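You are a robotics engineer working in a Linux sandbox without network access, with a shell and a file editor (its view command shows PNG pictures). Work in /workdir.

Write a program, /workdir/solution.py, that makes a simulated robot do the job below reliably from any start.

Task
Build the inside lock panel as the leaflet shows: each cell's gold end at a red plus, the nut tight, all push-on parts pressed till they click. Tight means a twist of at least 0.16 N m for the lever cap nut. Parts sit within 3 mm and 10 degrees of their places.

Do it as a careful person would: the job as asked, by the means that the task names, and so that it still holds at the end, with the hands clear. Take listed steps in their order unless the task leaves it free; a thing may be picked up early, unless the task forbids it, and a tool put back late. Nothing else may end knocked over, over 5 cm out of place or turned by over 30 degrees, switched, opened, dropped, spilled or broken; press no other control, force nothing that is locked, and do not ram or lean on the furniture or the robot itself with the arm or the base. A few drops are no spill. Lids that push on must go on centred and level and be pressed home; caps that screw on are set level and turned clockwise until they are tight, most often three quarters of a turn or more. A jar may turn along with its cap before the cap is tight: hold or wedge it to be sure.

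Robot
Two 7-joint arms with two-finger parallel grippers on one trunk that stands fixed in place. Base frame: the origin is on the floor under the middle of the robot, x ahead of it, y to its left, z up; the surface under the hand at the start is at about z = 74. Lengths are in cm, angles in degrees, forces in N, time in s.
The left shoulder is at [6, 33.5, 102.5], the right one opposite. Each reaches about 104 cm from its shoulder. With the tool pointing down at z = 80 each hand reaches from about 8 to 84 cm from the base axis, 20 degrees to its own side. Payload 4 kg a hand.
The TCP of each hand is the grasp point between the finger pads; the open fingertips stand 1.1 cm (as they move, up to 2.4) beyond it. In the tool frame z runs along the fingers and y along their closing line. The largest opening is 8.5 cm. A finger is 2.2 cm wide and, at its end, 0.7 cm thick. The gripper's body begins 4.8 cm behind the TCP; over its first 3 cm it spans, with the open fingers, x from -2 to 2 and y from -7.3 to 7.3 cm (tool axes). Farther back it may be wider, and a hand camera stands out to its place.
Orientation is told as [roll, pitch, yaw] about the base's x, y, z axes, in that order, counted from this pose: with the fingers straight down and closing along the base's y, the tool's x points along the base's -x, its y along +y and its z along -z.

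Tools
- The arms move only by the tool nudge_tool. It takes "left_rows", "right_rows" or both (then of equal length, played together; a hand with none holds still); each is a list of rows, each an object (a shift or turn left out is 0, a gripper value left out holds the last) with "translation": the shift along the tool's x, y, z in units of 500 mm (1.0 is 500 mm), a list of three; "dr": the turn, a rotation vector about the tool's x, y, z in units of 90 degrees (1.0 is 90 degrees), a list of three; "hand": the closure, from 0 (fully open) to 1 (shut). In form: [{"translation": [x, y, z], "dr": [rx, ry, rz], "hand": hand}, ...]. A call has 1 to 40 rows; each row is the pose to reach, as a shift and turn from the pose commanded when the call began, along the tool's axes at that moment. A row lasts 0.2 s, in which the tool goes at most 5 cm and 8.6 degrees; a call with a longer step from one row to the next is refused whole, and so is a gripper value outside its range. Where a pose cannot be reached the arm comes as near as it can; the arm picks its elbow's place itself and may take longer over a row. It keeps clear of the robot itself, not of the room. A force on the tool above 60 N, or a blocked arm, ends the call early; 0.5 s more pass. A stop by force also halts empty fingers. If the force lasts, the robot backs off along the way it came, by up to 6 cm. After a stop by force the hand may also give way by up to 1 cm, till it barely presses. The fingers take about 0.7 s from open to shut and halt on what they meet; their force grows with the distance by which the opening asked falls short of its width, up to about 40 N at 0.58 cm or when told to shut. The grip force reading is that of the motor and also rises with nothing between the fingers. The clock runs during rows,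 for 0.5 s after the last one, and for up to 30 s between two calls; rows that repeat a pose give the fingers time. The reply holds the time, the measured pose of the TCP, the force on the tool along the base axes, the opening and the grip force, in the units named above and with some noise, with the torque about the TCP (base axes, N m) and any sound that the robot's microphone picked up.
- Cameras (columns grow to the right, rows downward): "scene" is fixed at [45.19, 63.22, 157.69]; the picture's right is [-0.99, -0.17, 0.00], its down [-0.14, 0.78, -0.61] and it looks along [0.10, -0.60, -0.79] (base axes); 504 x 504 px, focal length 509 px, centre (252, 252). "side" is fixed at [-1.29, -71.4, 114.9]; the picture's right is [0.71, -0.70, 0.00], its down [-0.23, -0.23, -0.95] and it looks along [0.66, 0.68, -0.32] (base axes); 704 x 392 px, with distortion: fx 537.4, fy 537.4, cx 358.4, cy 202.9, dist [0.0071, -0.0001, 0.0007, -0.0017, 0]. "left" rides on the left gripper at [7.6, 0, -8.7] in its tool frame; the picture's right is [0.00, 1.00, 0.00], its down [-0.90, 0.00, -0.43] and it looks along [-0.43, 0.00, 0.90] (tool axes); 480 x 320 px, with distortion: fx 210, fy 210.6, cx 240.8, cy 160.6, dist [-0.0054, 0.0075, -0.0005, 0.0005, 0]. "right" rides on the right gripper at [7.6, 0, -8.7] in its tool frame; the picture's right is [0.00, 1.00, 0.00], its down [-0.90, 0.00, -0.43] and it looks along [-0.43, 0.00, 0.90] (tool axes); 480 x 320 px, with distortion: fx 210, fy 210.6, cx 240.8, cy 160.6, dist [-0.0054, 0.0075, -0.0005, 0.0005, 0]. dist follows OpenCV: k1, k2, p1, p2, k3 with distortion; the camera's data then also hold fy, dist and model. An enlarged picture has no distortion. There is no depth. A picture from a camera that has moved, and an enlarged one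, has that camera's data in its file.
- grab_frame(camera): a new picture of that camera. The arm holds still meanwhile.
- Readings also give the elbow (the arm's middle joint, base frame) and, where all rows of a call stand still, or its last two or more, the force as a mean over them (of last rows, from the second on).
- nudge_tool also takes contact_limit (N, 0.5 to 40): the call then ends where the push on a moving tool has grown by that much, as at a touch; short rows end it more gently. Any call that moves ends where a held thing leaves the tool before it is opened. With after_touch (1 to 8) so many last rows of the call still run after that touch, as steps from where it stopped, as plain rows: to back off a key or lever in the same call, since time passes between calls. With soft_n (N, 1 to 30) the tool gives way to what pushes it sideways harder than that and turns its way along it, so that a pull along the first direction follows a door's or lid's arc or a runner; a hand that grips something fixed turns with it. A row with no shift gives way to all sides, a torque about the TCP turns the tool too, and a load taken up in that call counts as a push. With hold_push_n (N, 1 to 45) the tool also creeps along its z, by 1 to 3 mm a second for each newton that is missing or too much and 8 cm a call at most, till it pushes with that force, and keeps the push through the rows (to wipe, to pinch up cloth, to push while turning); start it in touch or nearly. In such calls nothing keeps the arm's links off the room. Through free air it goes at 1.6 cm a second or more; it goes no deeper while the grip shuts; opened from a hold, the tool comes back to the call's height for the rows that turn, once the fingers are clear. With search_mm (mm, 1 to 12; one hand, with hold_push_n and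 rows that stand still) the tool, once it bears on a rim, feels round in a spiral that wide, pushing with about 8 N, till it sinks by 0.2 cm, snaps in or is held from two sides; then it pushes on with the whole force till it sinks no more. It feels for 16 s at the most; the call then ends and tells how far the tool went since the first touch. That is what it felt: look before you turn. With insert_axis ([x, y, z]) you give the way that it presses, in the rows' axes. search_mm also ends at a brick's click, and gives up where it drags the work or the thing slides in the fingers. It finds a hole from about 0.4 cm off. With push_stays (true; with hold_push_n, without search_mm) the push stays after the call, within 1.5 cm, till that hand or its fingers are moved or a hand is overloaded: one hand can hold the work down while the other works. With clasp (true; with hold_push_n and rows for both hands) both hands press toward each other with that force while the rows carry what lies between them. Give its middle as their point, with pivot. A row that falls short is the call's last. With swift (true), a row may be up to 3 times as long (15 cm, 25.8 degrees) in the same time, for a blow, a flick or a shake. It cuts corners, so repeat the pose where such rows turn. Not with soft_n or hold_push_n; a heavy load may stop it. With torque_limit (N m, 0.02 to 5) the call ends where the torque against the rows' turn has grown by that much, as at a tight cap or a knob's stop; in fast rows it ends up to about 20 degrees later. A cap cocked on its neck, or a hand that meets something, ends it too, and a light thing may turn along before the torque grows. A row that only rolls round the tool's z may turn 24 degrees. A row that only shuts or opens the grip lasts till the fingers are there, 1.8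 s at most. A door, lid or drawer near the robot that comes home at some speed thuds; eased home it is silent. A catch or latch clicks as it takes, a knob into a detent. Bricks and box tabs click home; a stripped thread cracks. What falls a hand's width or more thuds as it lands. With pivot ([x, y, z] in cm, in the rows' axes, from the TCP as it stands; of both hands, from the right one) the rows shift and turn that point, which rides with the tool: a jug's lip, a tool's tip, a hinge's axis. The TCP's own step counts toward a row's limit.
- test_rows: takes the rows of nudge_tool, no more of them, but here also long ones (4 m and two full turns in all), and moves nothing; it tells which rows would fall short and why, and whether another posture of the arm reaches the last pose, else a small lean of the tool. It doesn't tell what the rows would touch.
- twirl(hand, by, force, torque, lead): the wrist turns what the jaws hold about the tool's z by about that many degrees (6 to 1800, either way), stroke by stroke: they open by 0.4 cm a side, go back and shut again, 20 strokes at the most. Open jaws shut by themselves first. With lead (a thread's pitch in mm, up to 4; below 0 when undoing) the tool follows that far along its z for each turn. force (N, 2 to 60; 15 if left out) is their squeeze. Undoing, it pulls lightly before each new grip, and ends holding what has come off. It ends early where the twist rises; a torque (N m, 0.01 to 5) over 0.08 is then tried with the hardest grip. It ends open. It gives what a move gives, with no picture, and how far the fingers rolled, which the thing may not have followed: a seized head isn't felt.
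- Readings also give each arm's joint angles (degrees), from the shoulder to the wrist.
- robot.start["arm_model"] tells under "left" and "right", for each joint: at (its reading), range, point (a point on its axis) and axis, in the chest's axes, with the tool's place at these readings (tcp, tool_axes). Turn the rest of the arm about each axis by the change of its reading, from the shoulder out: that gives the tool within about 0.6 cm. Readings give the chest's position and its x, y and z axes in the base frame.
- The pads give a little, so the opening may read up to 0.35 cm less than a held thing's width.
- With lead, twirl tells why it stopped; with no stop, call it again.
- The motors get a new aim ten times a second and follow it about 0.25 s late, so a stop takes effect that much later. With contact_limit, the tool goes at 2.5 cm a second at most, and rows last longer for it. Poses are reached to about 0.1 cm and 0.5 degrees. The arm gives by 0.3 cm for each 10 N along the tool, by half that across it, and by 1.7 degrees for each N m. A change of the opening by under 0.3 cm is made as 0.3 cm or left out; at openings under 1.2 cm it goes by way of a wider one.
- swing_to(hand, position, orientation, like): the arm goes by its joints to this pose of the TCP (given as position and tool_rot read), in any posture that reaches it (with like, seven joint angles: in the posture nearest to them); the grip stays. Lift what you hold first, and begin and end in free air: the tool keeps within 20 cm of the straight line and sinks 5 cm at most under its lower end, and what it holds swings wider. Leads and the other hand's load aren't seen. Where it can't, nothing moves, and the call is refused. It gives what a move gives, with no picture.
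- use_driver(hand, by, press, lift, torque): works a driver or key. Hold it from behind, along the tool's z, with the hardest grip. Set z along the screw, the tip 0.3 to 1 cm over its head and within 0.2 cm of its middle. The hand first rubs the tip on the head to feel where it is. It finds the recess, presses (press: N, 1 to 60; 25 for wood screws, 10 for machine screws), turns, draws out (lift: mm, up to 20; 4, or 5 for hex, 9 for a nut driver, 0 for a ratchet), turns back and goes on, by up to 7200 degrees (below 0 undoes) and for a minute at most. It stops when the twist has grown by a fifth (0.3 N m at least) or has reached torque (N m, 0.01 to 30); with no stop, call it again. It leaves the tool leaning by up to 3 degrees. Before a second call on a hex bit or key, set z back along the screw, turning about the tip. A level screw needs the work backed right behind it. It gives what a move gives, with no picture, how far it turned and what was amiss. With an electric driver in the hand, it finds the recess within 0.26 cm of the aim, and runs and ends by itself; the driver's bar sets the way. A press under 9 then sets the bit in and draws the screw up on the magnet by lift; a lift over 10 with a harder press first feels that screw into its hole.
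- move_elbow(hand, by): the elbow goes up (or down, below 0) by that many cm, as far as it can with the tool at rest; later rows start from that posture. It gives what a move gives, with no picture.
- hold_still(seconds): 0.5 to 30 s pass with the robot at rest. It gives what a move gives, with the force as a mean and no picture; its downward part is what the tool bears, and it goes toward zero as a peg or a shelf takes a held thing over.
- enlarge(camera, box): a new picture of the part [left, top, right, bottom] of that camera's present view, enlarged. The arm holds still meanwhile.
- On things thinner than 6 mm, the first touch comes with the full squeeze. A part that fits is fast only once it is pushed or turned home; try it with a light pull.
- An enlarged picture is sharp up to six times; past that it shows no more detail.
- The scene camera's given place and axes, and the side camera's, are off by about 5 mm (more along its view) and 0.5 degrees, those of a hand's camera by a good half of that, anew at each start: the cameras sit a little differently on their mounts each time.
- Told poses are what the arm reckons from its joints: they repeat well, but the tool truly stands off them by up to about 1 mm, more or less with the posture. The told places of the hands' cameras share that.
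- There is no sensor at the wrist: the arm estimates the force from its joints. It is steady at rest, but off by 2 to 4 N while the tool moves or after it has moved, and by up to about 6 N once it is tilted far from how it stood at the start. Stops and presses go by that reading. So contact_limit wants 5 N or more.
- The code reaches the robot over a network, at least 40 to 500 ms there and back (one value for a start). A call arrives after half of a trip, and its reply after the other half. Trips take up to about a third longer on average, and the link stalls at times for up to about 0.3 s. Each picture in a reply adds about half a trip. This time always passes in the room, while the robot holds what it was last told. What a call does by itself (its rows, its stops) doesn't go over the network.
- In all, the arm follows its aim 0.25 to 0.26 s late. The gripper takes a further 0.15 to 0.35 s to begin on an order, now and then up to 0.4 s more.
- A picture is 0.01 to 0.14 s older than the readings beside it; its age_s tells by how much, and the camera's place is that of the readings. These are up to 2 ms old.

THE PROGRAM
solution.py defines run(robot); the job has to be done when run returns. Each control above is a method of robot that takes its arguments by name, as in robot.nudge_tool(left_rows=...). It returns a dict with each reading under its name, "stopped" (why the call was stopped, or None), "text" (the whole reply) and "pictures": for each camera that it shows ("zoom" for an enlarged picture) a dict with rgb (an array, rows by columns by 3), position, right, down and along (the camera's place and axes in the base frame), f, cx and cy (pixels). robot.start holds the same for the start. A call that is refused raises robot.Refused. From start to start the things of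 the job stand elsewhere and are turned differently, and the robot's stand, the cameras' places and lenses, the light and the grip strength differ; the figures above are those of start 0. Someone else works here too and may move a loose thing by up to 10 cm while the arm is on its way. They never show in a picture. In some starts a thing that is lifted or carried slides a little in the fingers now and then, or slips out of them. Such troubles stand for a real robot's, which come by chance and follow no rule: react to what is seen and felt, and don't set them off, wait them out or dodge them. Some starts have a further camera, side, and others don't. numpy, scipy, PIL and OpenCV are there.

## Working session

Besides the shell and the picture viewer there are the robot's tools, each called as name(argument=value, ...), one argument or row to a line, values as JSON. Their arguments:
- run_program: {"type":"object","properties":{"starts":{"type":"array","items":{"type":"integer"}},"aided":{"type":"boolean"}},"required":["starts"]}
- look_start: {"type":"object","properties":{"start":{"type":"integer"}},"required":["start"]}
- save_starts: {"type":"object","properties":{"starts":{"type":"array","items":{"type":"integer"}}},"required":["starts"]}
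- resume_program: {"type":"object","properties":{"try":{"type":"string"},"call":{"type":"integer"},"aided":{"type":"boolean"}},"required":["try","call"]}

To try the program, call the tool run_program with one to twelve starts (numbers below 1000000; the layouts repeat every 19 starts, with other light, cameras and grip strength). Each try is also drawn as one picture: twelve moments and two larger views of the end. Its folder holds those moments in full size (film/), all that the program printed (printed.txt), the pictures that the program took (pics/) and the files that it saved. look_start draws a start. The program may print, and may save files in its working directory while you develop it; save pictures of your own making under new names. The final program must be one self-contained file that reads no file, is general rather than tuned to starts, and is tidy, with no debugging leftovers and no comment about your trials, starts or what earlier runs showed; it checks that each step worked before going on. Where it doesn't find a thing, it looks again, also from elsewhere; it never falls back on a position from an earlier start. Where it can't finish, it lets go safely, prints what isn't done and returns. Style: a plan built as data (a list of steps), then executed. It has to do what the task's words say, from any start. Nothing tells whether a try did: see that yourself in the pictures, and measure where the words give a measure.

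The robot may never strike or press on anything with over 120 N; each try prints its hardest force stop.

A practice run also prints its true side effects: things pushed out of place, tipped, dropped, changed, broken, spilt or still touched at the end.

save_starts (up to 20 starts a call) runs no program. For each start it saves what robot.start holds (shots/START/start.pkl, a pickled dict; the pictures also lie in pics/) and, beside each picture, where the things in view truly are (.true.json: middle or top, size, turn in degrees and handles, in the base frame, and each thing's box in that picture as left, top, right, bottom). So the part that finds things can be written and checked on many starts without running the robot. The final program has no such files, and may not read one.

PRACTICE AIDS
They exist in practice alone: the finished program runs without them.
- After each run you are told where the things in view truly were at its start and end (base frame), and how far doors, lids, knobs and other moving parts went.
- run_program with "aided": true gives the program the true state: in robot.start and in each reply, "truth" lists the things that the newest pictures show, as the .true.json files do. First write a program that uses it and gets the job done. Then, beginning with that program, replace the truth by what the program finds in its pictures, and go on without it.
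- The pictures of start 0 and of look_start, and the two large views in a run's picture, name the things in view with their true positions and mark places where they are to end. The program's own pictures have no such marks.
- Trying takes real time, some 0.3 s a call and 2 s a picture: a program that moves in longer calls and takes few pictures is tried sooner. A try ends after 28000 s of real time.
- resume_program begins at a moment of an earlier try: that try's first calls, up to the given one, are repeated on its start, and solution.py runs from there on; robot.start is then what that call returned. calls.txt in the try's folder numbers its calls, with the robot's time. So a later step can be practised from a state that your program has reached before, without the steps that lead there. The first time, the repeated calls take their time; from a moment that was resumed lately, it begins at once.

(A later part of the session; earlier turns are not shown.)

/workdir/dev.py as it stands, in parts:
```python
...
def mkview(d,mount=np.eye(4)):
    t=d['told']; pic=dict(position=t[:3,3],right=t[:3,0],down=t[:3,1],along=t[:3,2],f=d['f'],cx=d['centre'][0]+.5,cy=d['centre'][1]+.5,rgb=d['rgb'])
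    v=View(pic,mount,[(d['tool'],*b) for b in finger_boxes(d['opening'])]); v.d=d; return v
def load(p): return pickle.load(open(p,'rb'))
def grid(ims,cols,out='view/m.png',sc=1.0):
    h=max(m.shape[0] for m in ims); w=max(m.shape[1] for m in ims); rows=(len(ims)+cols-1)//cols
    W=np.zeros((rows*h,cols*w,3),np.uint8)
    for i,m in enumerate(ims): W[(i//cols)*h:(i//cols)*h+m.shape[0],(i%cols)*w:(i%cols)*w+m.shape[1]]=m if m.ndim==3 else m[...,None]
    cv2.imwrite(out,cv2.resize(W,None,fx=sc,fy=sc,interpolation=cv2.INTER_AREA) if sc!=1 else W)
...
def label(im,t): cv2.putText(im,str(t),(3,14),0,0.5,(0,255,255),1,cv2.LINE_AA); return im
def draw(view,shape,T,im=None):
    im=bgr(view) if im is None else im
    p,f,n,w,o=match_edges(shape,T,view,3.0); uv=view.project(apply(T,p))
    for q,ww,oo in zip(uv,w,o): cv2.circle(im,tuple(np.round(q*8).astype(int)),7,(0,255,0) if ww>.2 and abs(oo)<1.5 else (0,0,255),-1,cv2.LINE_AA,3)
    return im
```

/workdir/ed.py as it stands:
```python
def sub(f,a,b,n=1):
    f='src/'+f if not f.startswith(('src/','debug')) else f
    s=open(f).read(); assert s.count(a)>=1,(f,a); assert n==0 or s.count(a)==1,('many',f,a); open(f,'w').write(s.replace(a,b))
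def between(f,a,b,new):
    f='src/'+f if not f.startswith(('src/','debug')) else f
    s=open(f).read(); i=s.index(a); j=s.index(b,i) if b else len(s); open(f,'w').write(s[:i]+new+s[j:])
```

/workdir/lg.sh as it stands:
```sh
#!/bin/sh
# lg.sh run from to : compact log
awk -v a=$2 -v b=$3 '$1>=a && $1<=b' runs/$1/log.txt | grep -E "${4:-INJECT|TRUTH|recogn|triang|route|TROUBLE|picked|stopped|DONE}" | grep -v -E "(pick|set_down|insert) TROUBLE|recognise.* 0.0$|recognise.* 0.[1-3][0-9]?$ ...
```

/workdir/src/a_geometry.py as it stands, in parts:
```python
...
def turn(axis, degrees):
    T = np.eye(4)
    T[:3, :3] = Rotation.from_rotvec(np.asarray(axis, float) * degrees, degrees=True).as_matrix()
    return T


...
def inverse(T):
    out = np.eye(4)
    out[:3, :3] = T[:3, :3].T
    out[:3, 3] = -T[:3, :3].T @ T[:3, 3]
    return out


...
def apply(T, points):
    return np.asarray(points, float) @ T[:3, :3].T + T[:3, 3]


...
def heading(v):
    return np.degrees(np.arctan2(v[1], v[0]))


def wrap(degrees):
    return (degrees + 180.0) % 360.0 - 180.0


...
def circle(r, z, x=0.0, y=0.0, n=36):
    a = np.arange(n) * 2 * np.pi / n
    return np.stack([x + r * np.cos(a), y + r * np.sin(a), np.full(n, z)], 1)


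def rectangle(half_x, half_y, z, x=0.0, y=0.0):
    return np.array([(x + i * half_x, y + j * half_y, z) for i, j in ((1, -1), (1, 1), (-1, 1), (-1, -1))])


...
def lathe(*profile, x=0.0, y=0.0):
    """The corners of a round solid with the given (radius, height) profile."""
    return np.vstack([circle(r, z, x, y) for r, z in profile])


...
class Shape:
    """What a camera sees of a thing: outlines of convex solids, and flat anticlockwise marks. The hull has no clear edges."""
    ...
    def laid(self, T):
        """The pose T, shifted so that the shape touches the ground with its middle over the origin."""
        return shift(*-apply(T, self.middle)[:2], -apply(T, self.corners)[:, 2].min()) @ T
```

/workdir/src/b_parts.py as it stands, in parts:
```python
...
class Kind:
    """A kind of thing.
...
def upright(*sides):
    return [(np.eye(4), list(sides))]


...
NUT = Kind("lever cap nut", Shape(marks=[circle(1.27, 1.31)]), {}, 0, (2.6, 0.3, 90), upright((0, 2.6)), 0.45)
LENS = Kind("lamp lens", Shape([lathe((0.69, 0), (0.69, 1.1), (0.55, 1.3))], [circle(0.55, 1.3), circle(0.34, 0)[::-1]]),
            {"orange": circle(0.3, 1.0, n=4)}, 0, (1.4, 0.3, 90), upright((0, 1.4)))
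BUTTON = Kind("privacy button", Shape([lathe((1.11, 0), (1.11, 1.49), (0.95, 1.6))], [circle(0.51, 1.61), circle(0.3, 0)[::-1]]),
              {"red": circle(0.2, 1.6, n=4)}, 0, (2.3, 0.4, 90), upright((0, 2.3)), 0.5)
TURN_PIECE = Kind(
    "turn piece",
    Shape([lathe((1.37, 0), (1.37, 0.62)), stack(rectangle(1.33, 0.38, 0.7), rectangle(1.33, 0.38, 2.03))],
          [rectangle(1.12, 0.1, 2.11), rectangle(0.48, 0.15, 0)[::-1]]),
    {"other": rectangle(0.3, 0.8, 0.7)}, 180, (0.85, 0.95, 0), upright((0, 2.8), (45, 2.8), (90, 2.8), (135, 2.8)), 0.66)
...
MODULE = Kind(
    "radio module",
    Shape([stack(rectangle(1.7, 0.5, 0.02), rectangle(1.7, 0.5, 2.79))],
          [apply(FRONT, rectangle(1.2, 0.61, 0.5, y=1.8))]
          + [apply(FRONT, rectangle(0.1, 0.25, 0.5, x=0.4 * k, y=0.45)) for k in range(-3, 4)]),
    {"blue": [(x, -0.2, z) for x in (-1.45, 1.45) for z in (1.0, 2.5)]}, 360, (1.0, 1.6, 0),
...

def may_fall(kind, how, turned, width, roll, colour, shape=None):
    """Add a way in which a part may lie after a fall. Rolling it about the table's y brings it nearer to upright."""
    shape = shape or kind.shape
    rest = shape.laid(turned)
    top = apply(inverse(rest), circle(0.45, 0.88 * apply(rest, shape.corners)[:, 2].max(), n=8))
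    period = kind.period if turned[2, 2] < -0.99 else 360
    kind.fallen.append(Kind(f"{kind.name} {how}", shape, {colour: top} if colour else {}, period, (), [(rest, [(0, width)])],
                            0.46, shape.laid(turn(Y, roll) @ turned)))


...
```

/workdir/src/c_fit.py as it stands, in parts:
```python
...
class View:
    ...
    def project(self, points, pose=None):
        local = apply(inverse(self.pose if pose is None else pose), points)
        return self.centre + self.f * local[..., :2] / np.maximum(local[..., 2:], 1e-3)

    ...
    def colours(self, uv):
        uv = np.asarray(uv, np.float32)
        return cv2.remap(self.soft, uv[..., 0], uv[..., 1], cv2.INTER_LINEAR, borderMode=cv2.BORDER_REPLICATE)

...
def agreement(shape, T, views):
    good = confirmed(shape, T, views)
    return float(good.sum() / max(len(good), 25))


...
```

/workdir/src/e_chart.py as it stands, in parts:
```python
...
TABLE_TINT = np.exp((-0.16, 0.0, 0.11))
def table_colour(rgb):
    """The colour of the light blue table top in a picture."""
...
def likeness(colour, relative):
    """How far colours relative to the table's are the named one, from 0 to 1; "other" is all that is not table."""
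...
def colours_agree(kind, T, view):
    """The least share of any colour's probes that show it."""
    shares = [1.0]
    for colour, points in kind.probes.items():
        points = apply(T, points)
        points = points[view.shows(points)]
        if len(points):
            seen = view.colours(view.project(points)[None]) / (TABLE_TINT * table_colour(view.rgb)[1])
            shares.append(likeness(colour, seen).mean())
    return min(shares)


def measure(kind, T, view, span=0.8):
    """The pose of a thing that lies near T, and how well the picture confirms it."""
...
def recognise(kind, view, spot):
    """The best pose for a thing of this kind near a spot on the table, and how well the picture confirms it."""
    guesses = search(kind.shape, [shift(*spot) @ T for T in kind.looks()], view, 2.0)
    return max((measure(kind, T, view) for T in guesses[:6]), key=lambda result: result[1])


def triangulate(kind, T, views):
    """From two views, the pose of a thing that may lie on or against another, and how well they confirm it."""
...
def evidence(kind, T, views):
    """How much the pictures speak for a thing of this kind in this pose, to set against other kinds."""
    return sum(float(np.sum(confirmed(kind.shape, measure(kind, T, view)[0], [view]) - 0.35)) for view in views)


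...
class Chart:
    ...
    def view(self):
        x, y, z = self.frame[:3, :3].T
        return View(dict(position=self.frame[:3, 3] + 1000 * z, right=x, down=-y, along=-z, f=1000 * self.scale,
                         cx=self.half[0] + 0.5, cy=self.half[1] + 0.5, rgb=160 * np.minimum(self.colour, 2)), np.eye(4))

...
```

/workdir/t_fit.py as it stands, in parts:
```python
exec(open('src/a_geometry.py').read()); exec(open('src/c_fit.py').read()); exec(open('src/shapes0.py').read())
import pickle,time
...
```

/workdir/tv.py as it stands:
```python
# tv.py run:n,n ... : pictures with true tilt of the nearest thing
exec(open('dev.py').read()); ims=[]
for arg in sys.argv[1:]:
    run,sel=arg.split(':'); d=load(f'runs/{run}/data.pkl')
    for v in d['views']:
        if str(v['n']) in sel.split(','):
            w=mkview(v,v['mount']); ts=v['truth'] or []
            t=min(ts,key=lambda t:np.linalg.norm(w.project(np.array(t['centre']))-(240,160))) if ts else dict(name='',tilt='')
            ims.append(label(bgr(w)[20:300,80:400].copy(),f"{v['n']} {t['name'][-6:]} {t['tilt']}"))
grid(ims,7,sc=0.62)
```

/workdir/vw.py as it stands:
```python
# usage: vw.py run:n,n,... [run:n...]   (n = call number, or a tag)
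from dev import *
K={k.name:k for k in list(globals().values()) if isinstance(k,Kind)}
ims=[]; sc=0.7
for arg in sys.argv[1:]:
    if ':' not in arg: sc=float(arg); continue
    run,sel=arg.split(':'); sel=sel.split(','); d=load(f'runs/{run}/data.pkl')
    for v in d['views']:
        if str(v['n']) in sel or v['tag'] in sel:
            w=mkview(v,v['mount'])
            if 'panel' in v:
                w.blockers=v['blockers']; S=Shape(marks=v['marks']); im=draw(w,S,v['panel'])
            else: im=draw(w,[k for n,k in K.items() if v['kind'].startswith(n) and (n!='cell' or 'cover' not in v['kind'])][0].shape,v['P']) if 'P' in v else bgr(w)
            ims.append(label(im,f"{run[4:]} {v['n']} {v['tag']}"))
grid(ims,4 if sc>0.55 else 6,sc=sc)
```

```bash
cd /workdir; ./py vw.py 029_start18:389,402,415,428 0.7; cat > c8.py <<'E'
exec(open('dev.py').read()); np.set_printoptions(precision=2,suppress=True,linewidth=200)
d=load('runs/029_start18/data.pkl')
for v in d['views']:
    if v.get('kind')=='lamp lens' and 'P' in v and v['tag'] in('confirm','examine'):
        w=mkview(v,v['mount']); p=apply(v['P'],LENS.probes['orange']); c=w.colours(w.project(p)[None])[0]; tc=table_colour(w.rgb)
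        print(v['n'],v['tag'],v['arm'],c.mean(0),tc,likeness('orange',c/(TABLE_TINT*tc[1])),likeness('orange',c/tc),round(agreement(LENS.shape,v['P'],[w]),2))
E
./py c8.py
```

```text
383 examine right [254.59 226.22  98.97] [184. 225. 247.] [0.66 0.35 0.64 0.81] [0.86 0.54 0.83 1.  ] 0.97
385 examine right [254.5  210.79  77.51] [176. 218. 240.] [1.   0.89 0.93 0.9 ] [1. 1. 1. 1.] 0.64
389 confirm left [254.84 245.93 125.08] [213. 247. 256.] [0.07 0.14 0.3  0.41] [0.02 0.09 0.25 0.36] 0.94
402 confirm left [254.72 250.07 127.42] [221. 254. 256.] [0.13 0.07 0.18 0.23] [0.04 0.   0.08 0.14] 0.94
415 confirm left [254.62 254.58 130.66] [219. 256. 256.] [0.07 0.07 0.07 0.07] [0.05 0.05 0.05 0.06] 0.94
428 confirm left [254.82 251.41 111.61] [213. 255. 256.] [0.07 0.07 0.32 0.07] [0.16 0.16 0.41 0.16] 0.94
441 confirm left [254.79 233.32 115.55] [204. 238. 255.] [0.7  0.47 0.19 0.55] [0.67 0.44 0.16 0.53] 0.93
445 confirm left [222.69 140.03  66.8 ] [133. 170. 196.] [1. 1. 1. 1.] [1. 1. 1. 1.] 0.9
523 examine right [232.91 215.46 120.38] [177. 220. 242.] [0.91 0.09 0.22 0.66] [1.   0.36 0.48 0.92] 0.35
527 examine right [210.41 187.6   91.22] [157. 199. 220.] [0.44 0.22 1.   0.91] [0.79 0.58 1.   1.  ] 0.41
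537 examine right [161.22 131.18  53.71] [157. 197. 217.] [0.73 1.   1.   1.  ] [1. 1. 1. 1.] 0.37
572 confirm right [242.21 191.72  74.27] [157. 195. 216.] [1. 1. 1. 1.] [1. 1. 1. 1.] 0.91
577 confirm right [164.38 100.2   32.94] [103. 133. 152.] [1. 1. 1. 1.] [1. 1. 1. 1.] 0.91
658 examine right [133.17 110.73  44.1 ] [159. 202. 224.] [1.   1.   0.72 0.46] [1.   1.   1.   0.82] 0.47
662 examine right [157.41 127.8   52.96] [161. 201. 222.] [0.85 0.91 1.   1.  ] [1. 1. 1. 1.] 0.43
666 examine right [212.63 188.62  88.38] [171. 211. 232.] [1.   0.48 0.38 0.76] [1.   0.72 0.61 0.99] 0.29
702 examine right [212.75 189.38  91.26] [162. 205. 227.] [0.48 0.21 1.   0.91] [0.83 0.56 1.   1.  ] 0.39
706 examine right [165.5  135.94  59.91] [163. 204. 225.] [0.75 0.85 1.   1.  ] [1. 1. 1. 1.] 0.39
710 examine right [220.34 198.42  97.21] [167. 208. 229.] [1.   0.45 0.37 0.55] [1.   0.73 0.65 0.82] 0.3
```

View /workdir/view/m.png

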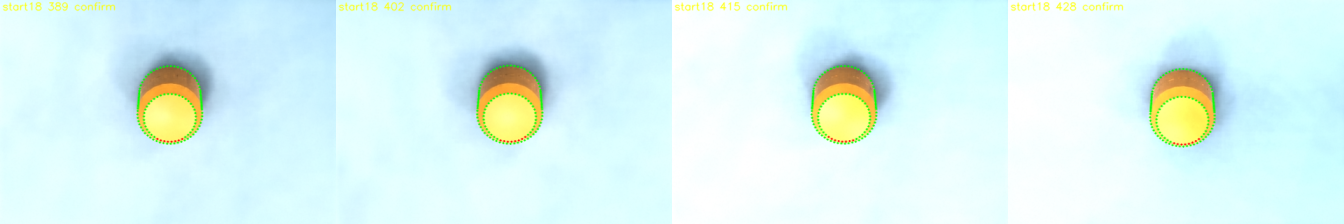

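```bash
cd /workdir; ./lg.sh 029_start18 850 1400 | head -60; ./py tv.py 029_start18:523,527,537,572,577,593,597,658,662,666,702,706,710
```

```text
 859.8 rec lens #435 [-16.42 -7.27 -0.] 0.99
 859.8 rec lens on its side #435 [-16.66 -7.84 0.69] 0.61
 859.8 rec lens upside down #435 [-16.4 -7.24 1.3] 0.72
 861.6 tri [-16.41 -7.26 -0.] 0.93
 861.6 tri [-16.61 -7.82 0.69] 0.53
 861.6 tri [-16.38 -7.21 1.3] 0.72
 861.6 route left w 1.4 tilt 0 cost 0.11 to [-0. 15.1 3.5] last True
 882.0 picked w 1.37
 892.4 INJECT DROP lens -62 9
 895.6 TRUTH [-9.03 -2.79 0.62] tilt 180
 917.6 rec lens on its side #465 [-8.9 -2.2 0.69] 0.52
 917.6 rec lens upside down #465 [-9.06 -2.83 1.3] 0.97
 919.5 tri [-8.92 -2.2 0.69] 0.43
 919.5 tri [-9.05 -2.82 1.3] 0.97
 919.5 route right w 1.4 tilt 35 cost 2.58 to [12.89 -24.57 1.27] last True
 939.8 picked w 1.41
 969.2 rec lens #494 [12.79 -24.2 -0.01] 0.44
 969.2 rec lens on its side #494 [13.12 -24.83 0.68] 0.9
 971.0 tri [13.11 -24.84 0.68] 0.84
 971.0 route right w 1.4 tilt 35 cost 3.52 to [-17.25 2.58 0.5] last True
 986.3 picked w 1.37
 1041.0 rec lens #527 [-18.48 -38.78 -0.02] 0.41
 1105.8 rec lens #566 [-17.12 2.57 0.] 0.97
 1105.8 rec lens on its side #566 [-17.11 1.81 0.69] 0.72
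 1105.8 rec lens upside down #566 [-17.12 2.53 1.3] 0.71
 1107.6 tri [-17.12 2.57 0.] 0.8
 1107.6 tri [-17.12 1.91 0.69] 0.45
 1107.6 tri [-17.12 2.53 1.3] 0.56
 1107.6 route right w 1.4 tilt 0 cost 1.07 to [-0. 15.1 3.5] last True
 1129.1 picked w 1.41
 1138.3 INJECT DROP lens 30 12
 1141.3 TRUTH [-15.33 -2.59 0.62] tilt 180
 1151.7 rec lens #592 [-15.26 -2.82 -0.] 0.4
 1151.7 rec lens on its side #592 [-14.82 -3.13 0.69] 0.49
 1151.7 rec lens upside down #592 [-15.35 -2.7 1.3] 0.99
 1153.5 tri [-14.79 -3.04 0.69] 0.43
 1153.5 tri [-15.34 -2.7 1.3] 0.98
 1153.5 route left w 1.4 tilt 35 cost 0.72 to [12.97 -13.4 1.27] last True
 1175.7 picked w 1.37
 1218.4 rec lens on its side #623 [13.92 -13.5 0.68] 0.73
 1220.2 tri [13.93 -13.49 0.68] 0.74
 1220.2 route left w 1.4 tilt 35 cost 0.87 to [-17.29 2.01 0.5] last True
 1246.2 picked w 1.37
 1275.7 rec lens #653 [-17.35 1.96 0.] 0.45
 1287.5 rec lens #658 [-18.58 -39.12 -0.02] 0.47
 1292.7 rec lens #662 [-16.32 -29.92 -0.02] 0.43
 1339.8 rec lens on its side #695 [-17.19 2.5 0.69] 0.53
 1339.8 rec lens upside down #695 [-17.26 1.86 1.3] 0.97
 1341.7 tri [-17.41 2.5 0.69] 0.0
 1341.7 tri [-17.27 1.85 1.3] 0.0
 1364.9 find TROUBLE the lens was not found
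 1364.9 fit TROUBLE the lens could not be fitted
```

View /workdir/view/m.png

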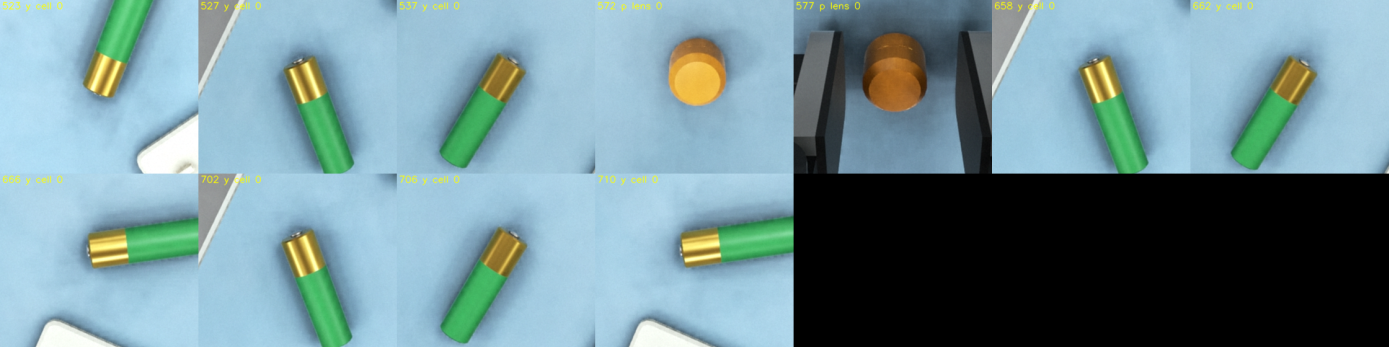

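```bash
cd /workdir; cat > /tmp/e.py <<'E'
from ed import *
sub('src/e_chart.py','''            seen = view.colours(view.project(points)[None]) / (TABLE_TINT * table_colour(view.rgb)[1])
            shares.append(likeness(colour, seen).mean())''','''            seen = view.colours(view.project(points)[None])
            seen[..., 0] *= np.where(seen[..., 0] > 250, 1.3, 1.0)  # An overexposed red is brighter than it reads.
            shares.append(likeness(colour, seen / (TABLE_TINT * table_colour(view.rgb)[1])).mean())''')
E
./py /tmp/e.py; cat ed.py; cat > n1.py <<'E'
exec(open('dev.py').read()); np.set_printoptions(precision=2,suppress=True,linewidth=200)
ims=[]
for run in sys.argv[2:]:
    d=load(f'runs/{run}/data.pkl'); vs=[v for v in d['views'] if v['tag'] in('examine','s0','s1','s2','s3')]
    K={'nut':NUT,'button':BUTTON,'lens':LENS,'piece':TURN_PIECE}[sys.argv[1]]
    for a,b in zip(vs,vs[1:]):
        if b['n']-a['n']>2: continue
        A,B=mkview(a,a['mount']),mkview(b,b['mount'])
        if not a['truth']: continue
        t=min(a['truth'],key=lambda t:np.linalg.norm(A.project(np.array(t['centre']))-(240,160)))
        if t['name']!=K.name or np.linalg.norm(A.project(np.array(t['centre']))-(240,160))>60: continue
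        spot=np.array([*t['centre'][:2],d['panel'][2,3]])+(0.3,-0.2,0); out=[]; res=[]
        for q in [K]+K.fallen:
            T,s=recognise(q,A,spot); T2,s2=triangulate(q,T,[A,B]); e=evidence(q,T2,[A,B])
            out.append(f"{q.name[len(K.name)+1:][-4:] or 'up':4s} {s:.2f}/{s2:.2f} {e:4.0f}"+(f" y{heading(T2[:3,2]):4.0f}" if abs(T2[2,2])<.9 else '')+' |')
            if s>=q.sure and s2>.8*q.sure: res.append((e,q,T2))
        best=max(res,key=lambda r:r[0],default=None)
        print(run[:3],run[9:],a['n'],f"tilt {t['tilt']:3.0f}",' '.join(out),'->',best and best[1].name[len(K.name)+1:])
        if best and t['tilt']>20:
            for V in(A,B):
                c=V.project(np.array(t['centre'])).astype(int); im=draw(V,best[1].shape,measure(best[1],best[2],V)[0])
                ims.append(label(cv2.resize(cv2.getRectSubPix(im,(110,110),tuple(map(float,c))),None,fx=2,fy=2),f"{a['n']} {best[1].name[-6:]}"))
if ims: grid(ims,8,sc=0.85)
E
./py n1.py nut 026_start0 026_start13 027_start0 027_start14 028_start0 028_start14 028_start7 029_start0
```

```text
def sub(f,a,b,n=1):
    f='src/'+f if not f.startswith(('src/','debug')) else f
    s=open(f).read(); assert s.count(a)>=1,(f,a); assert n==0 or s.count(a)==1,('many',f,a); open(f,'w').write(s.replace(a,b))
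def between(f,a,b,new):
    f='src/'+f if not f.startswith(('src/','debug')) else f
    s=open(f).read(); i=s.index(a); j=s.index(b,i) if b else len(s); open(f,'w').write(s[:i]+new+s[j:])
026 0 217 tilt   0 up   0.81/0.68   40 | side 0.52/0.40    8 y -85 | down 0.57/0.47   36 | -> 
026 13 142 tilt   0 up   0.72/0.54   43 | side 0.47/0.40   11 y-147 | down 0.39/0.42   25 | -> 
027 0 176 tilt   0 up   0.63/0.46   36 | side 0.62/0.47   20 y 127 | down 0.44/0.43   25 | -> 
027 0 284 tilt  90 up   0.33/0.00   -2 | side 0.71/0.00   43 y -58 | down 0.38/0.00    6 | -> None
027 14 158 tilt   0 up   0.74/0.75   41 | side 0.54/0.39   24 y 133 | down 0.50/0.46   30 | -> 
028 0 566 tilt   0 up   0.69/0.69   40 | side 0.55/0.46   25 y -95 | down 0.54/0.50   39 | -> 
028 0 596 tilt  90 up   0.34/0.32    3 | side 0.81/0.81   64 y-177 | down 0.46/0.38   15 | -> on its side
028 0 645 tilt  90 up   0.35/0.38   11 | side 0.65/0.66   49 y -90 | down 0.51/0.46   31 | -> on its side
028 0 751 tilt  90 up   0.44/0.45   15 | side 0.56/0.46   34 y -89 | down 0.50/0.44   26 | -> on its side
028 0 993 tilt  90 up   0.47/0.41    9 | side 0.56/0.48   30 y -85 | down 0.49/0.53   39 | -> upside down
029 0 1047 tilt   0 up   0.69/0.63   32 | side 0.52/0.46   23 y-107 | down 0.42/0.36   10 | -> 
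029 0 1075 tilt  90 up   0.42/0.31    9 | side 0.62/0.57   41 y-119 | down 0.36/0.40   20 | -> on its side
029 0 1104 tilt   0 up   0.79/0.69   39 | side 0.52/0.47   22 y 146 | down 0.51/0.46   24 | -> 
029 0 1130 tilt 180 up   1.00/1.00   64 | side 0.47/0.40    9 y  85 | down 0.76/0.70   84 | -> upside down
029 0 1177 tilt  90 up   0.51/0.45   13 | side 0.68/0.67   56 y-120 | down 0.42/0.45   22 | -> on its side
029 0 1207 tilt   0 up   0.67/0.61   29 | side 0.50/0.35    0 y-138 | down 0.50/0.47   28 | -> 
029 0 1272 tilt  90 up   0.43/0.39   14 | side 0.65/0.43   34 y -88 | down 0.48/0.46   38 | -> upside down
029 0 1302 tilt 180 up   1.00/1.00   66 | side 0.56/0.36   11 y   7 | down 0.85/0.73   93 | -> upside down
029 0 1331 tilt  90 up   0.38/0.45   11 | side 0.67/0.65   52 y  90 | down 0.38/0.39   16 | -> on its side
029 0 1359 tilt 180 up   1.00/1.00   66 | side 0.44/0.33    9 y  23 | down 0.75/0.75   89 | -> upside down
029 0 1388 tilt  90 up   0.52/0.46   17 | side 0.52/0.43   21 y -89 | down 0.43/0.41   22 | -> on its side
029 0 1417 tilt 180 up   1.00/0.98   65 | side 0.46/0.37    6 y  28 | down 0.69/0.72   82 | -> upside down
029 0 1446 tilt  90 up   0.45/0.43   14 | side 0.70/0.52   41 y  90 | down 0.36/0.36   18 | -> on its side
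029 0 1448 tilt  90 up   0.47/0.35    8 | side 0.65/0.65   47 y -89 | down 0.49/0.38   11 | -> on its side
029 0 1450 tilt  90 up   0.37/0.40   12 | side 0.69/0.64   47 y  90 | down 0.43/0.41   18 | -> on its side
029 0 1479 tilt   0 up   0.83/0.57   32 | side 0.48/0.44   19 y   3 | down 0.55/0.40   30 | -> 
029 0 1557 tilt   0 up   0.74/0.75   43 | side 0.43/0.38   13 y  90 | down 0.48/0.48   32 | -> 
```

View /workdir/view/m.png

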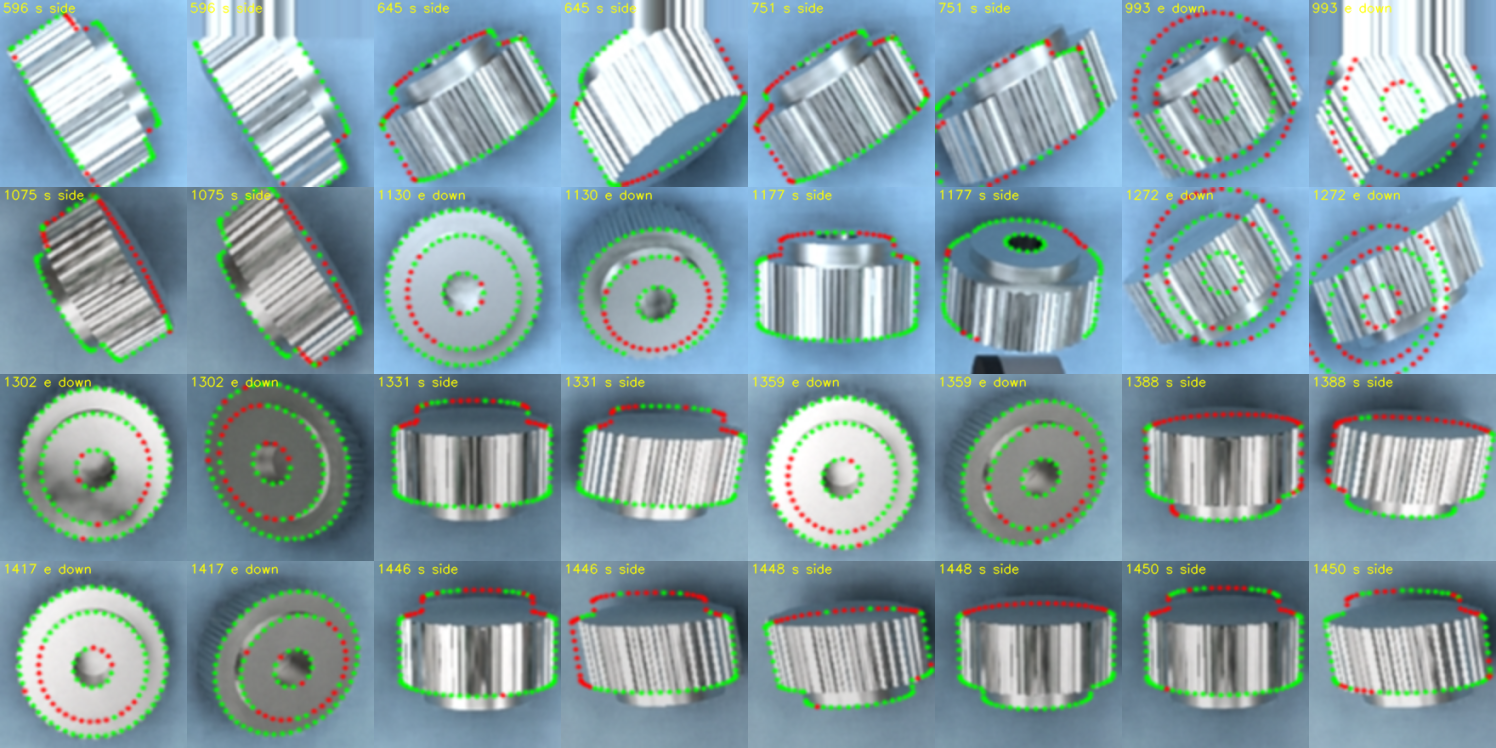

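```bash
cd /workdir; cat > /tmp/e.py <<'E'
from ed import *
sub('a_geometry.py','''def rectangle(''','''def band(r, low, high):
    """The outline of the part of a drum's wall that faces x."""
    arc = np.roll(circle(r, low), 7, 0)[:15]
    return np.vstack([arc, arc[::-1] + (high - low) * Z])


def rectangle(''')
between('b_parts.py','def may_fall(',None,'''def may_fall(kind, how, turned, width, roll, colour, shape=None, sure=0.46):
    """Add a way in which a part may lie after a fall. Rolling it about the table's y brings it nearer to upright."""
    shape = shape or kind.shape
    rest = shape.laid(turned)
    top = apply(inverse(rest), circle(0.45, 0.88 * apply(rest, shape.corners)[:, 2].max(), n=8))
    period = kind.period if turned[2, 2] < -0.99 else 360
    kind.fallen.append(Kind(f"{kind.name} {how}", shape, {colour: top} if colour else {}, period, (), [(rest, [(0, width)])],
                            sure, shape.laid(turn(Y, roll) @ turned)))


ON_SIDE, ON_TOP = turn(Y, -90), turn(Y, 180)
NUT_HULL = [lathe((0.92, 0), (1.31, 0.36), (1.31, 1.33), (0.6, 1.41))]
NUT_SIDE = Shape(marks=[band(1.3, 0.36, 1.31), band(0.92, 0, 0.01)], hull=NUT_HULL)
NUT_UNDERSIDE = Shape(marks=[circle(r, z)[::-1] for r, z in ((0.33, 0), (0.92, 0), (1.27, 0.36))], hull=NUT_HULL)
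may_fall(LENS, "on its side", ON_SIDE, 1.4, 75, "orange")
may_fall(LENS, "upside down", ON_TOP, 1.4, 75, "orange")
may_fall(BUTTON, "on its side", ON_SIDE, 2.25, 75, "other")
may_fall(BUTTON, "upside down", ON_TOP, 2.25, 75, "other")
may_fall(NUT, "on its side", ON_SIDE, 2.6, 75, None, NUT_SIDE, 0.6)
may_fall(NUT, "upside down", ON_TOP, 2.6, 90, None, NUT_UNDERSIDE, 0.62)
may_fall(TURN_PIECE, "on its side", turn(Y, -122) @ turn(Z, 90), 2.8, 90, "other")
may_fall(TURN_PIECE, "on its end", ON_SIDE, 2.75, 75, "other")
may_fall(MODULE, "on a long edge", turn(Z, 90), 3.4, 90, "blue", Shape(MODULE.shape.solids))
may_fall(MODULE, "on a short edge", turn(X, 90) @ turn(Z, 90), 2.8, 90, "blue", Shape(MODULE.shape.solids))
''')
E
./py /tmp/e.py; ./py n1.py nut 026_start0 026_start13 027_start0 027_start14 028_start0 028_start14 028_start7 029_start0; cp view/m.png view/m1.png;  ./py n1.py button 026_start0 026_start13 027_start0 027_start14 028_start0 028_start14 028_start7 029_start0 029_start7
```

```text
026 0 217 tilt   0 up   0.81/0.68   40 | side 0.58/0.43   16 y -74 | down 0.57/0.47   36 | -> 
026 13 142 tilt   0 up   0.72/0.54   43 | side 0.51/0.34   13 y -79 | down 0.39/0.42   25 | -> 
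027 0 176 tilt   0 up   0.63/0.46   36 | side 0.57/0.41   11 y  58 | down 0.44/0.43   25 | -> 
027 0 284 tilt  90 up   0.33/0.00   -2 | side 0.46/0.00   11 y  33 | down 0.38/0.00    6 | -> None
027 14 158 tilt   0 up   0.74/0.75   41 | side 0.56/0.33   10 y  72 | down 0.50/0.44   28 | -> 
028 0 566 tilt   0 up   0.69/0.69   40 | side 0.53/0.45   27 y -79 | down 0.54/0.44   31 | -> 
028 0 596 tilt  90 up   0.34/0.32    3 | side 0.56/0.55   40 y   2 | down 0.46/0.38   15 | -> None
028 0 645 tilt  90 up   0.35/0.38   11 | side 0.63/0.57   48 y  91 | down 0.51/0.41   22 | -> on its side
028 0 751 tilt  90 up   0.44/0.45   15 | side 0.65/0.54   43 y  90 | down 0.50/0.44   26 | -> on its side
028 0 993 tilt  90 up   0.47/0.41    9 | side 0.67/0.68   56 y  91 | down 0.49/0.53   41 | -> on its side
029 0 1047 tilt   0 up   0.69/0.63   32 | side 0.56/0.45   26 y  49 | down 0.42/0.32   -3 | -> 
029 0 1075 tilt  90 up   0.42/0.31    9 | side 0.78/0.65   58 y  62 | down 0.36/0.40   20 | -> on its side
029 0 1104 tilt   0 up   0.79/0.69   39 | side 0.59/0.43   27 y  94 | down 0.51/0.46   24 | -> 
029 0 1130 tilt 180 up   1.00/1.00   64 | side 0.53/0.50   23 y  94 | down 0.76/0.70   84 | -> upside down
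029 0 1177 tilt  90 up   0.51/0.45   13 | side 0.62/0.58   39 y  61 | down 0.42/0.45   22 | -> on its side
029 0 1207 tilt   0 up   0.67/0.61   29 | side 0.45/0.28    1 y -77 | down 0.50/0.47   28 | -> 
029 0 1272 tilt  90 up   0.43/0.39   14 | side 0.71/0.57   46 y -91 | down 0.48/0.46   38 | -> on its side
029 0 1302 tilt 180 up   1.00/1.00   66 | side 0.48/0.41   17 y-164 | down 0.85/0.73   93 | -> upside down
029 0 1331 tilt  90 up   0.38/0.45   11 | side 0.52/0.40   17 y   1 | down 0.38/0.39   16 | -> None
029 0 1359 tilt 180 up   1.00/1.00   66 | side 0.47/0.47   21 y  38 | down 0.75/0.75   89 | -> upside down
029 0 1388 tilt  90 up   0.52/0.46   17 | side 0.67/0.62   48 y -95 | down 0.43/0.41   22 | -> on its side
029 0 1417 tilt 180 up   1.00/0.98   65 | side 0.41/0.34    6 y  99 | down 0.69/0.72   82 | -> upside down
029 0 1446 tilt  90 up   0.45/0.43   14 | side 0.71/0.71   62 y -89 | down 0.36/0.36   18 | -> on its side
029 0 1448 tilt  90 up   0.47/0.35    8 | side 0.78/0.65   55 y -88 | down 0.49/0.38   11 | -> on its side
029 0 1450 tilt  90 up   0.37/0.40   12 | side 0.70/0.69   62 y -89 | down 0.43/0.41   18 | -> on its side
029 0 1479 tilt   0 up   0.83/0.57   32 | side 0.51/0.45   24 y 171 | down 0.55/0.40   30 | -> 
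029 0 1557 tilt   0 up   0.74/0.75   43 | side 0.57/0.52   39 y  93 | down 0.48/0.48   32 | -> 
026 0 91 tilt   0 up   0.76/0.71   67 | side 0.52/0.38   16 y -55 | down 0.37/0.46   19 | -> 
026 13 107 tilt   0 up   0.76/0.62   61 | side 0.51/0.41   16 y -75 | down 0.47/0.35    7 | -> 
027 14 151 tilt   0 up   0.81/0.81   77 | side 0.51/0.38   10 y-155 | down 0.56/0.57   39 | -> 
028 0 534 tilt   0 up   0.80/0.45   44 | side 0.48/0.40   11 y -63 | down 0.45/0.37   12 | -> 
028 0 806 tilt 180 up   0.00/0.00   30 | side 0.39/0.23    2 y -88 | down 0.31/0.35   28 | -> None
028 0 836 tilt  90 up   0.00/0.00    5 | side 0.81/0.93   69 y  -1 | down 0.40/0.41    9 | -> on its side
028 0 888 tilt   0 up   0.58/0.58   58 | side 0.48/0.42   16 y   3 | down 0.47/0.38   33 | -> 
029 0 614 tilt   0 up   0.69/0.50   36 | side 0.50/0.47   15 y  96 | down 0.48/0.32    8 | -> 
029 0 642 tilt 180 up   0.00/0.00   27 | side 0.46/0.42   14 y -37 | down 0.53/0.52   43 | -> upside down
029 0 672 tilt  90 up   0.00/0.00    1 | side 0.81/0.71   59 y  -0 | down 0.44/0.41   13 | -> on its side
029 0 685 tilt  90 up   0.00/0.00   11 | side 0.75/0.69   45 y   2 | down 0.43/0.46   29 | -> on its side
029 0 714 tilt   0 up   0.76/0.76   82 | side 0.51/0.35    9 y -66 | down 0.40/0.34   35 | -> 
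029 0 761 tilt 180 up   0.00/0.00   22 | side 0.46/0.36   11 y -14 | down 0.60/0.58   46 | -> upside down
029 0 793 tilt  90 up   0.00/0.00   18 | side 0.82/0.81   70 y  -0 | down 0.36/0.37   11 | -> on its side
029 0 822 tilt   0 up   0.78/0.58   45 | side 0.56/0.50   15 y-112 | down 0.40/0.43   12 | -> 
029 7 619 tilt   0 up   0.69/0.67   57 | side 0.42/0.32    1 y -27 | down 0.40/0.37   10 | -> 
029 7 704 tilt 180 up   0.00/0.00    6 | side 0.40/0.36    4 y -90 | down 0.43/0.49   27 | -> None
029 7 734 tilt  90 up   0.00/0.00    6 | side 0.59/0.58   66 y  -0 | down 0.38/0.37    5 | -> on its side
029 7 753 tilt  90 up   0.00/0.00    1 | side 0.71/0.73   53 y   1 | down 0.34/0.38    7 | -> on its side
029 7 804 tilt   0 up   0.62/0.63   66 | side 0.51/0.41   15 y -78 | down 0.45/0.43   34 | -> 
029 7 828 tilt   0 up   0.64/0.66   68 | side 0.51/0.41   14 y   3 | down 0.40/0.44   35 | -> 
```

View /workdir/view/m.png

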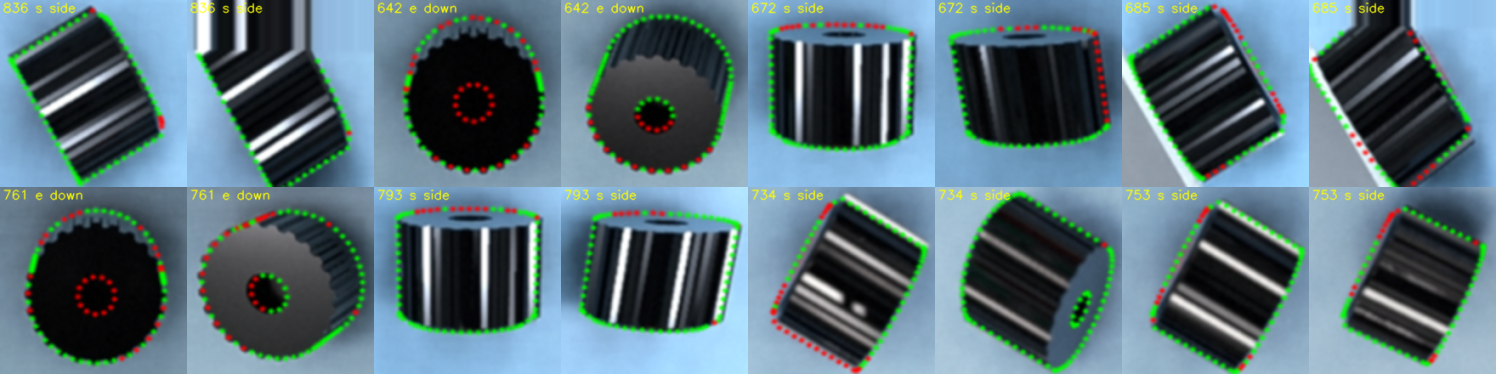

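View /workdir/view/m1.png

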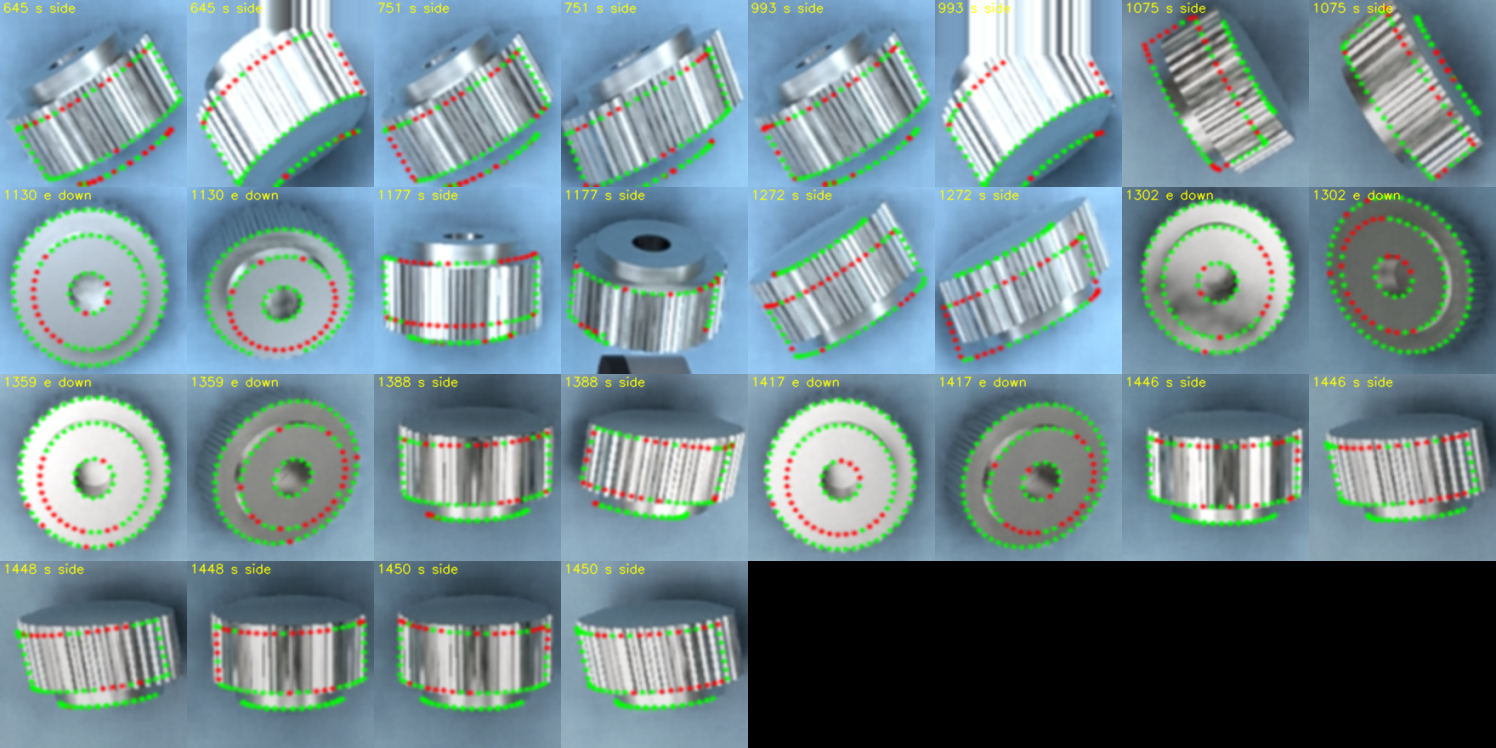

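```bash
cd /workdir; cat > n2.py <<'E'
exec(open('dev.py').read()); np.set_printoptions(precision=2,suppress=True,linewidth=200)
G={('028_start0',596):-177,('028_start0',645):-90,('028_start0',751):-89,('028_start0',993):-89,('029_start0',1075):-119,('029_start0',1177):-120,('029_start0',1272):-90,('029_start0',1331):-90,('029_start0',1388):-90,('029_start0',1446):-90,('029_start0',1448):-90}
cases=[]
for run in('028_start0','029_start0'):
    d=load(f'runs/{run}/data.pkl'); vs=[v for v in d['views'] if v['tag']=='examine']
    for a,b in zip(vs,vs[1:]):
        if (run,a['n']) in G:
            A,B=mkview(a,a['mount']),mkview(b,b['mount']); t=min(a['truth'],key=lambda t:np.linalg.norm(A.project(np.array(t['centre']))-(240,160)))
            cases.append((A,B,np.array([*t['centre'][:2],d['panel'][2,3]])+(0.3,-0.2,0),G[run,a['n']]))
    del d
def arc(r,z,k=7): return np.roll(circle(r,z),k,0)[:2*k+1]
def bd(r,lo,hi,k=7): return np.vstack([arc(r,lo,k),arc(r,hi,k)[::-1]])
for nm,S in [(f'{lo} {hi} {c} {k}',Shape(marks=[bd(1.32,lo,hi,k),bd(.92,0,c)],hull=NUT_HULL)) for lo,hi in((.3,1.4),(.27,1.42)) for c in(.01,.3) for k in(7,9)]:
    NUT.fallen.clear(); may_fall(NUT,'s',ON_SIDE,2.6,75,None,S); q=NUT.fallen[0]; out=[]
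    for A,B,spot,y in cases:
        T,s=recognise(q,A,spot); T2,s2=triangulate(q,T,[A,B]); out.append(f"{s:.2f}/{s2:.2f}{'+' if abs(wrap(heading(T2[:3,2])-y))<15 else 'X'}")
    print(nm,' '.join(out))
E
./py n2.py
```

```text
0.3 1.4 0.01 7 0.97/0.94+ 0.94/0.91+ 0.91/0.90+ 0.89/0.88+ 0.95/0.89+ 0.95/0.77+ 0.91/0.91X 0.90/0.93+ 0.91/0.86+ 0.98/0.81+ 0.81/0.82+
0.3 1.4 0.01 9 0.95/0.95+ 0.85/0.79+ 0.84/0.84+ 0.77/0.83+ 0.85/0.89+ 0.93/0.80+ 0.83/0.82X 0.85/0.85+ 0.75/0.74+ 0.88/0.77+ 0.77/0.77+
0.3 1.4 0.3 7 0.81/0.81X 0.86/0.71+ 0.81/0.73+ 0.75/0.78+ 0.79/0.74+ 0.82/0.61+ 0.84/0.77X 0.82/0.81+ 0.82/0.69+ 0.77/0.77+ 0.81/0.79+
0.3 1.4 0.3 9 0.83/0.72+ 0.79/0.69+ 0.77/0.75+ 0.72/0.74+ 0.74/0.74+ 0.86/0.74+ 0.75/0.74X 0.76/0.75+ 0.66/0.69+ 0.73/0.67+ 0.70/0.70+
0.27 1.42 0.01 7 0.77/0.68+ 0.91/0.78+ 0.82/0.72+ 0.78/0.81+ 0.78/0.82+ 0.88/0.76+ 0.77/0.74X 0.80/0.74+ 0.73/0.74+ 0.80/0.80+ 0.82/0.76+
0.27 1.42 0.01 9 0.71/0.72+ 0.81/0.68+ 0.83/0.83+ 0.79/0.74+ 0.73/0.72+ 0.81/0.64+ 0.70/0.67X 0.71/0.71+ 0.69/0.69+ 0.69/0.67+ 0.66/0.64+
0.27 1.42 0.3 7 0.78/0.71X 0.73/0.63+ 0.72/0.73+ 0.76/0.74+ 0.63/0.62+ 0.74/0.74+ 0.62/0.64X 0.73/0.60+ 0.70/0.71+ 0.58/0.65+ 0.74/0.63+
0.27 1.42 0.3 9 0.75/0.73X 0.66/0.56+ 0.71/0.69+ 0.68/0.54+ 0.61/0.60+ 0.71/0.71+ 0.62/0.61X 0.71/0.62+ 0.61/0.64+ 0.52/0.51+ 0.60/0.55+
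```

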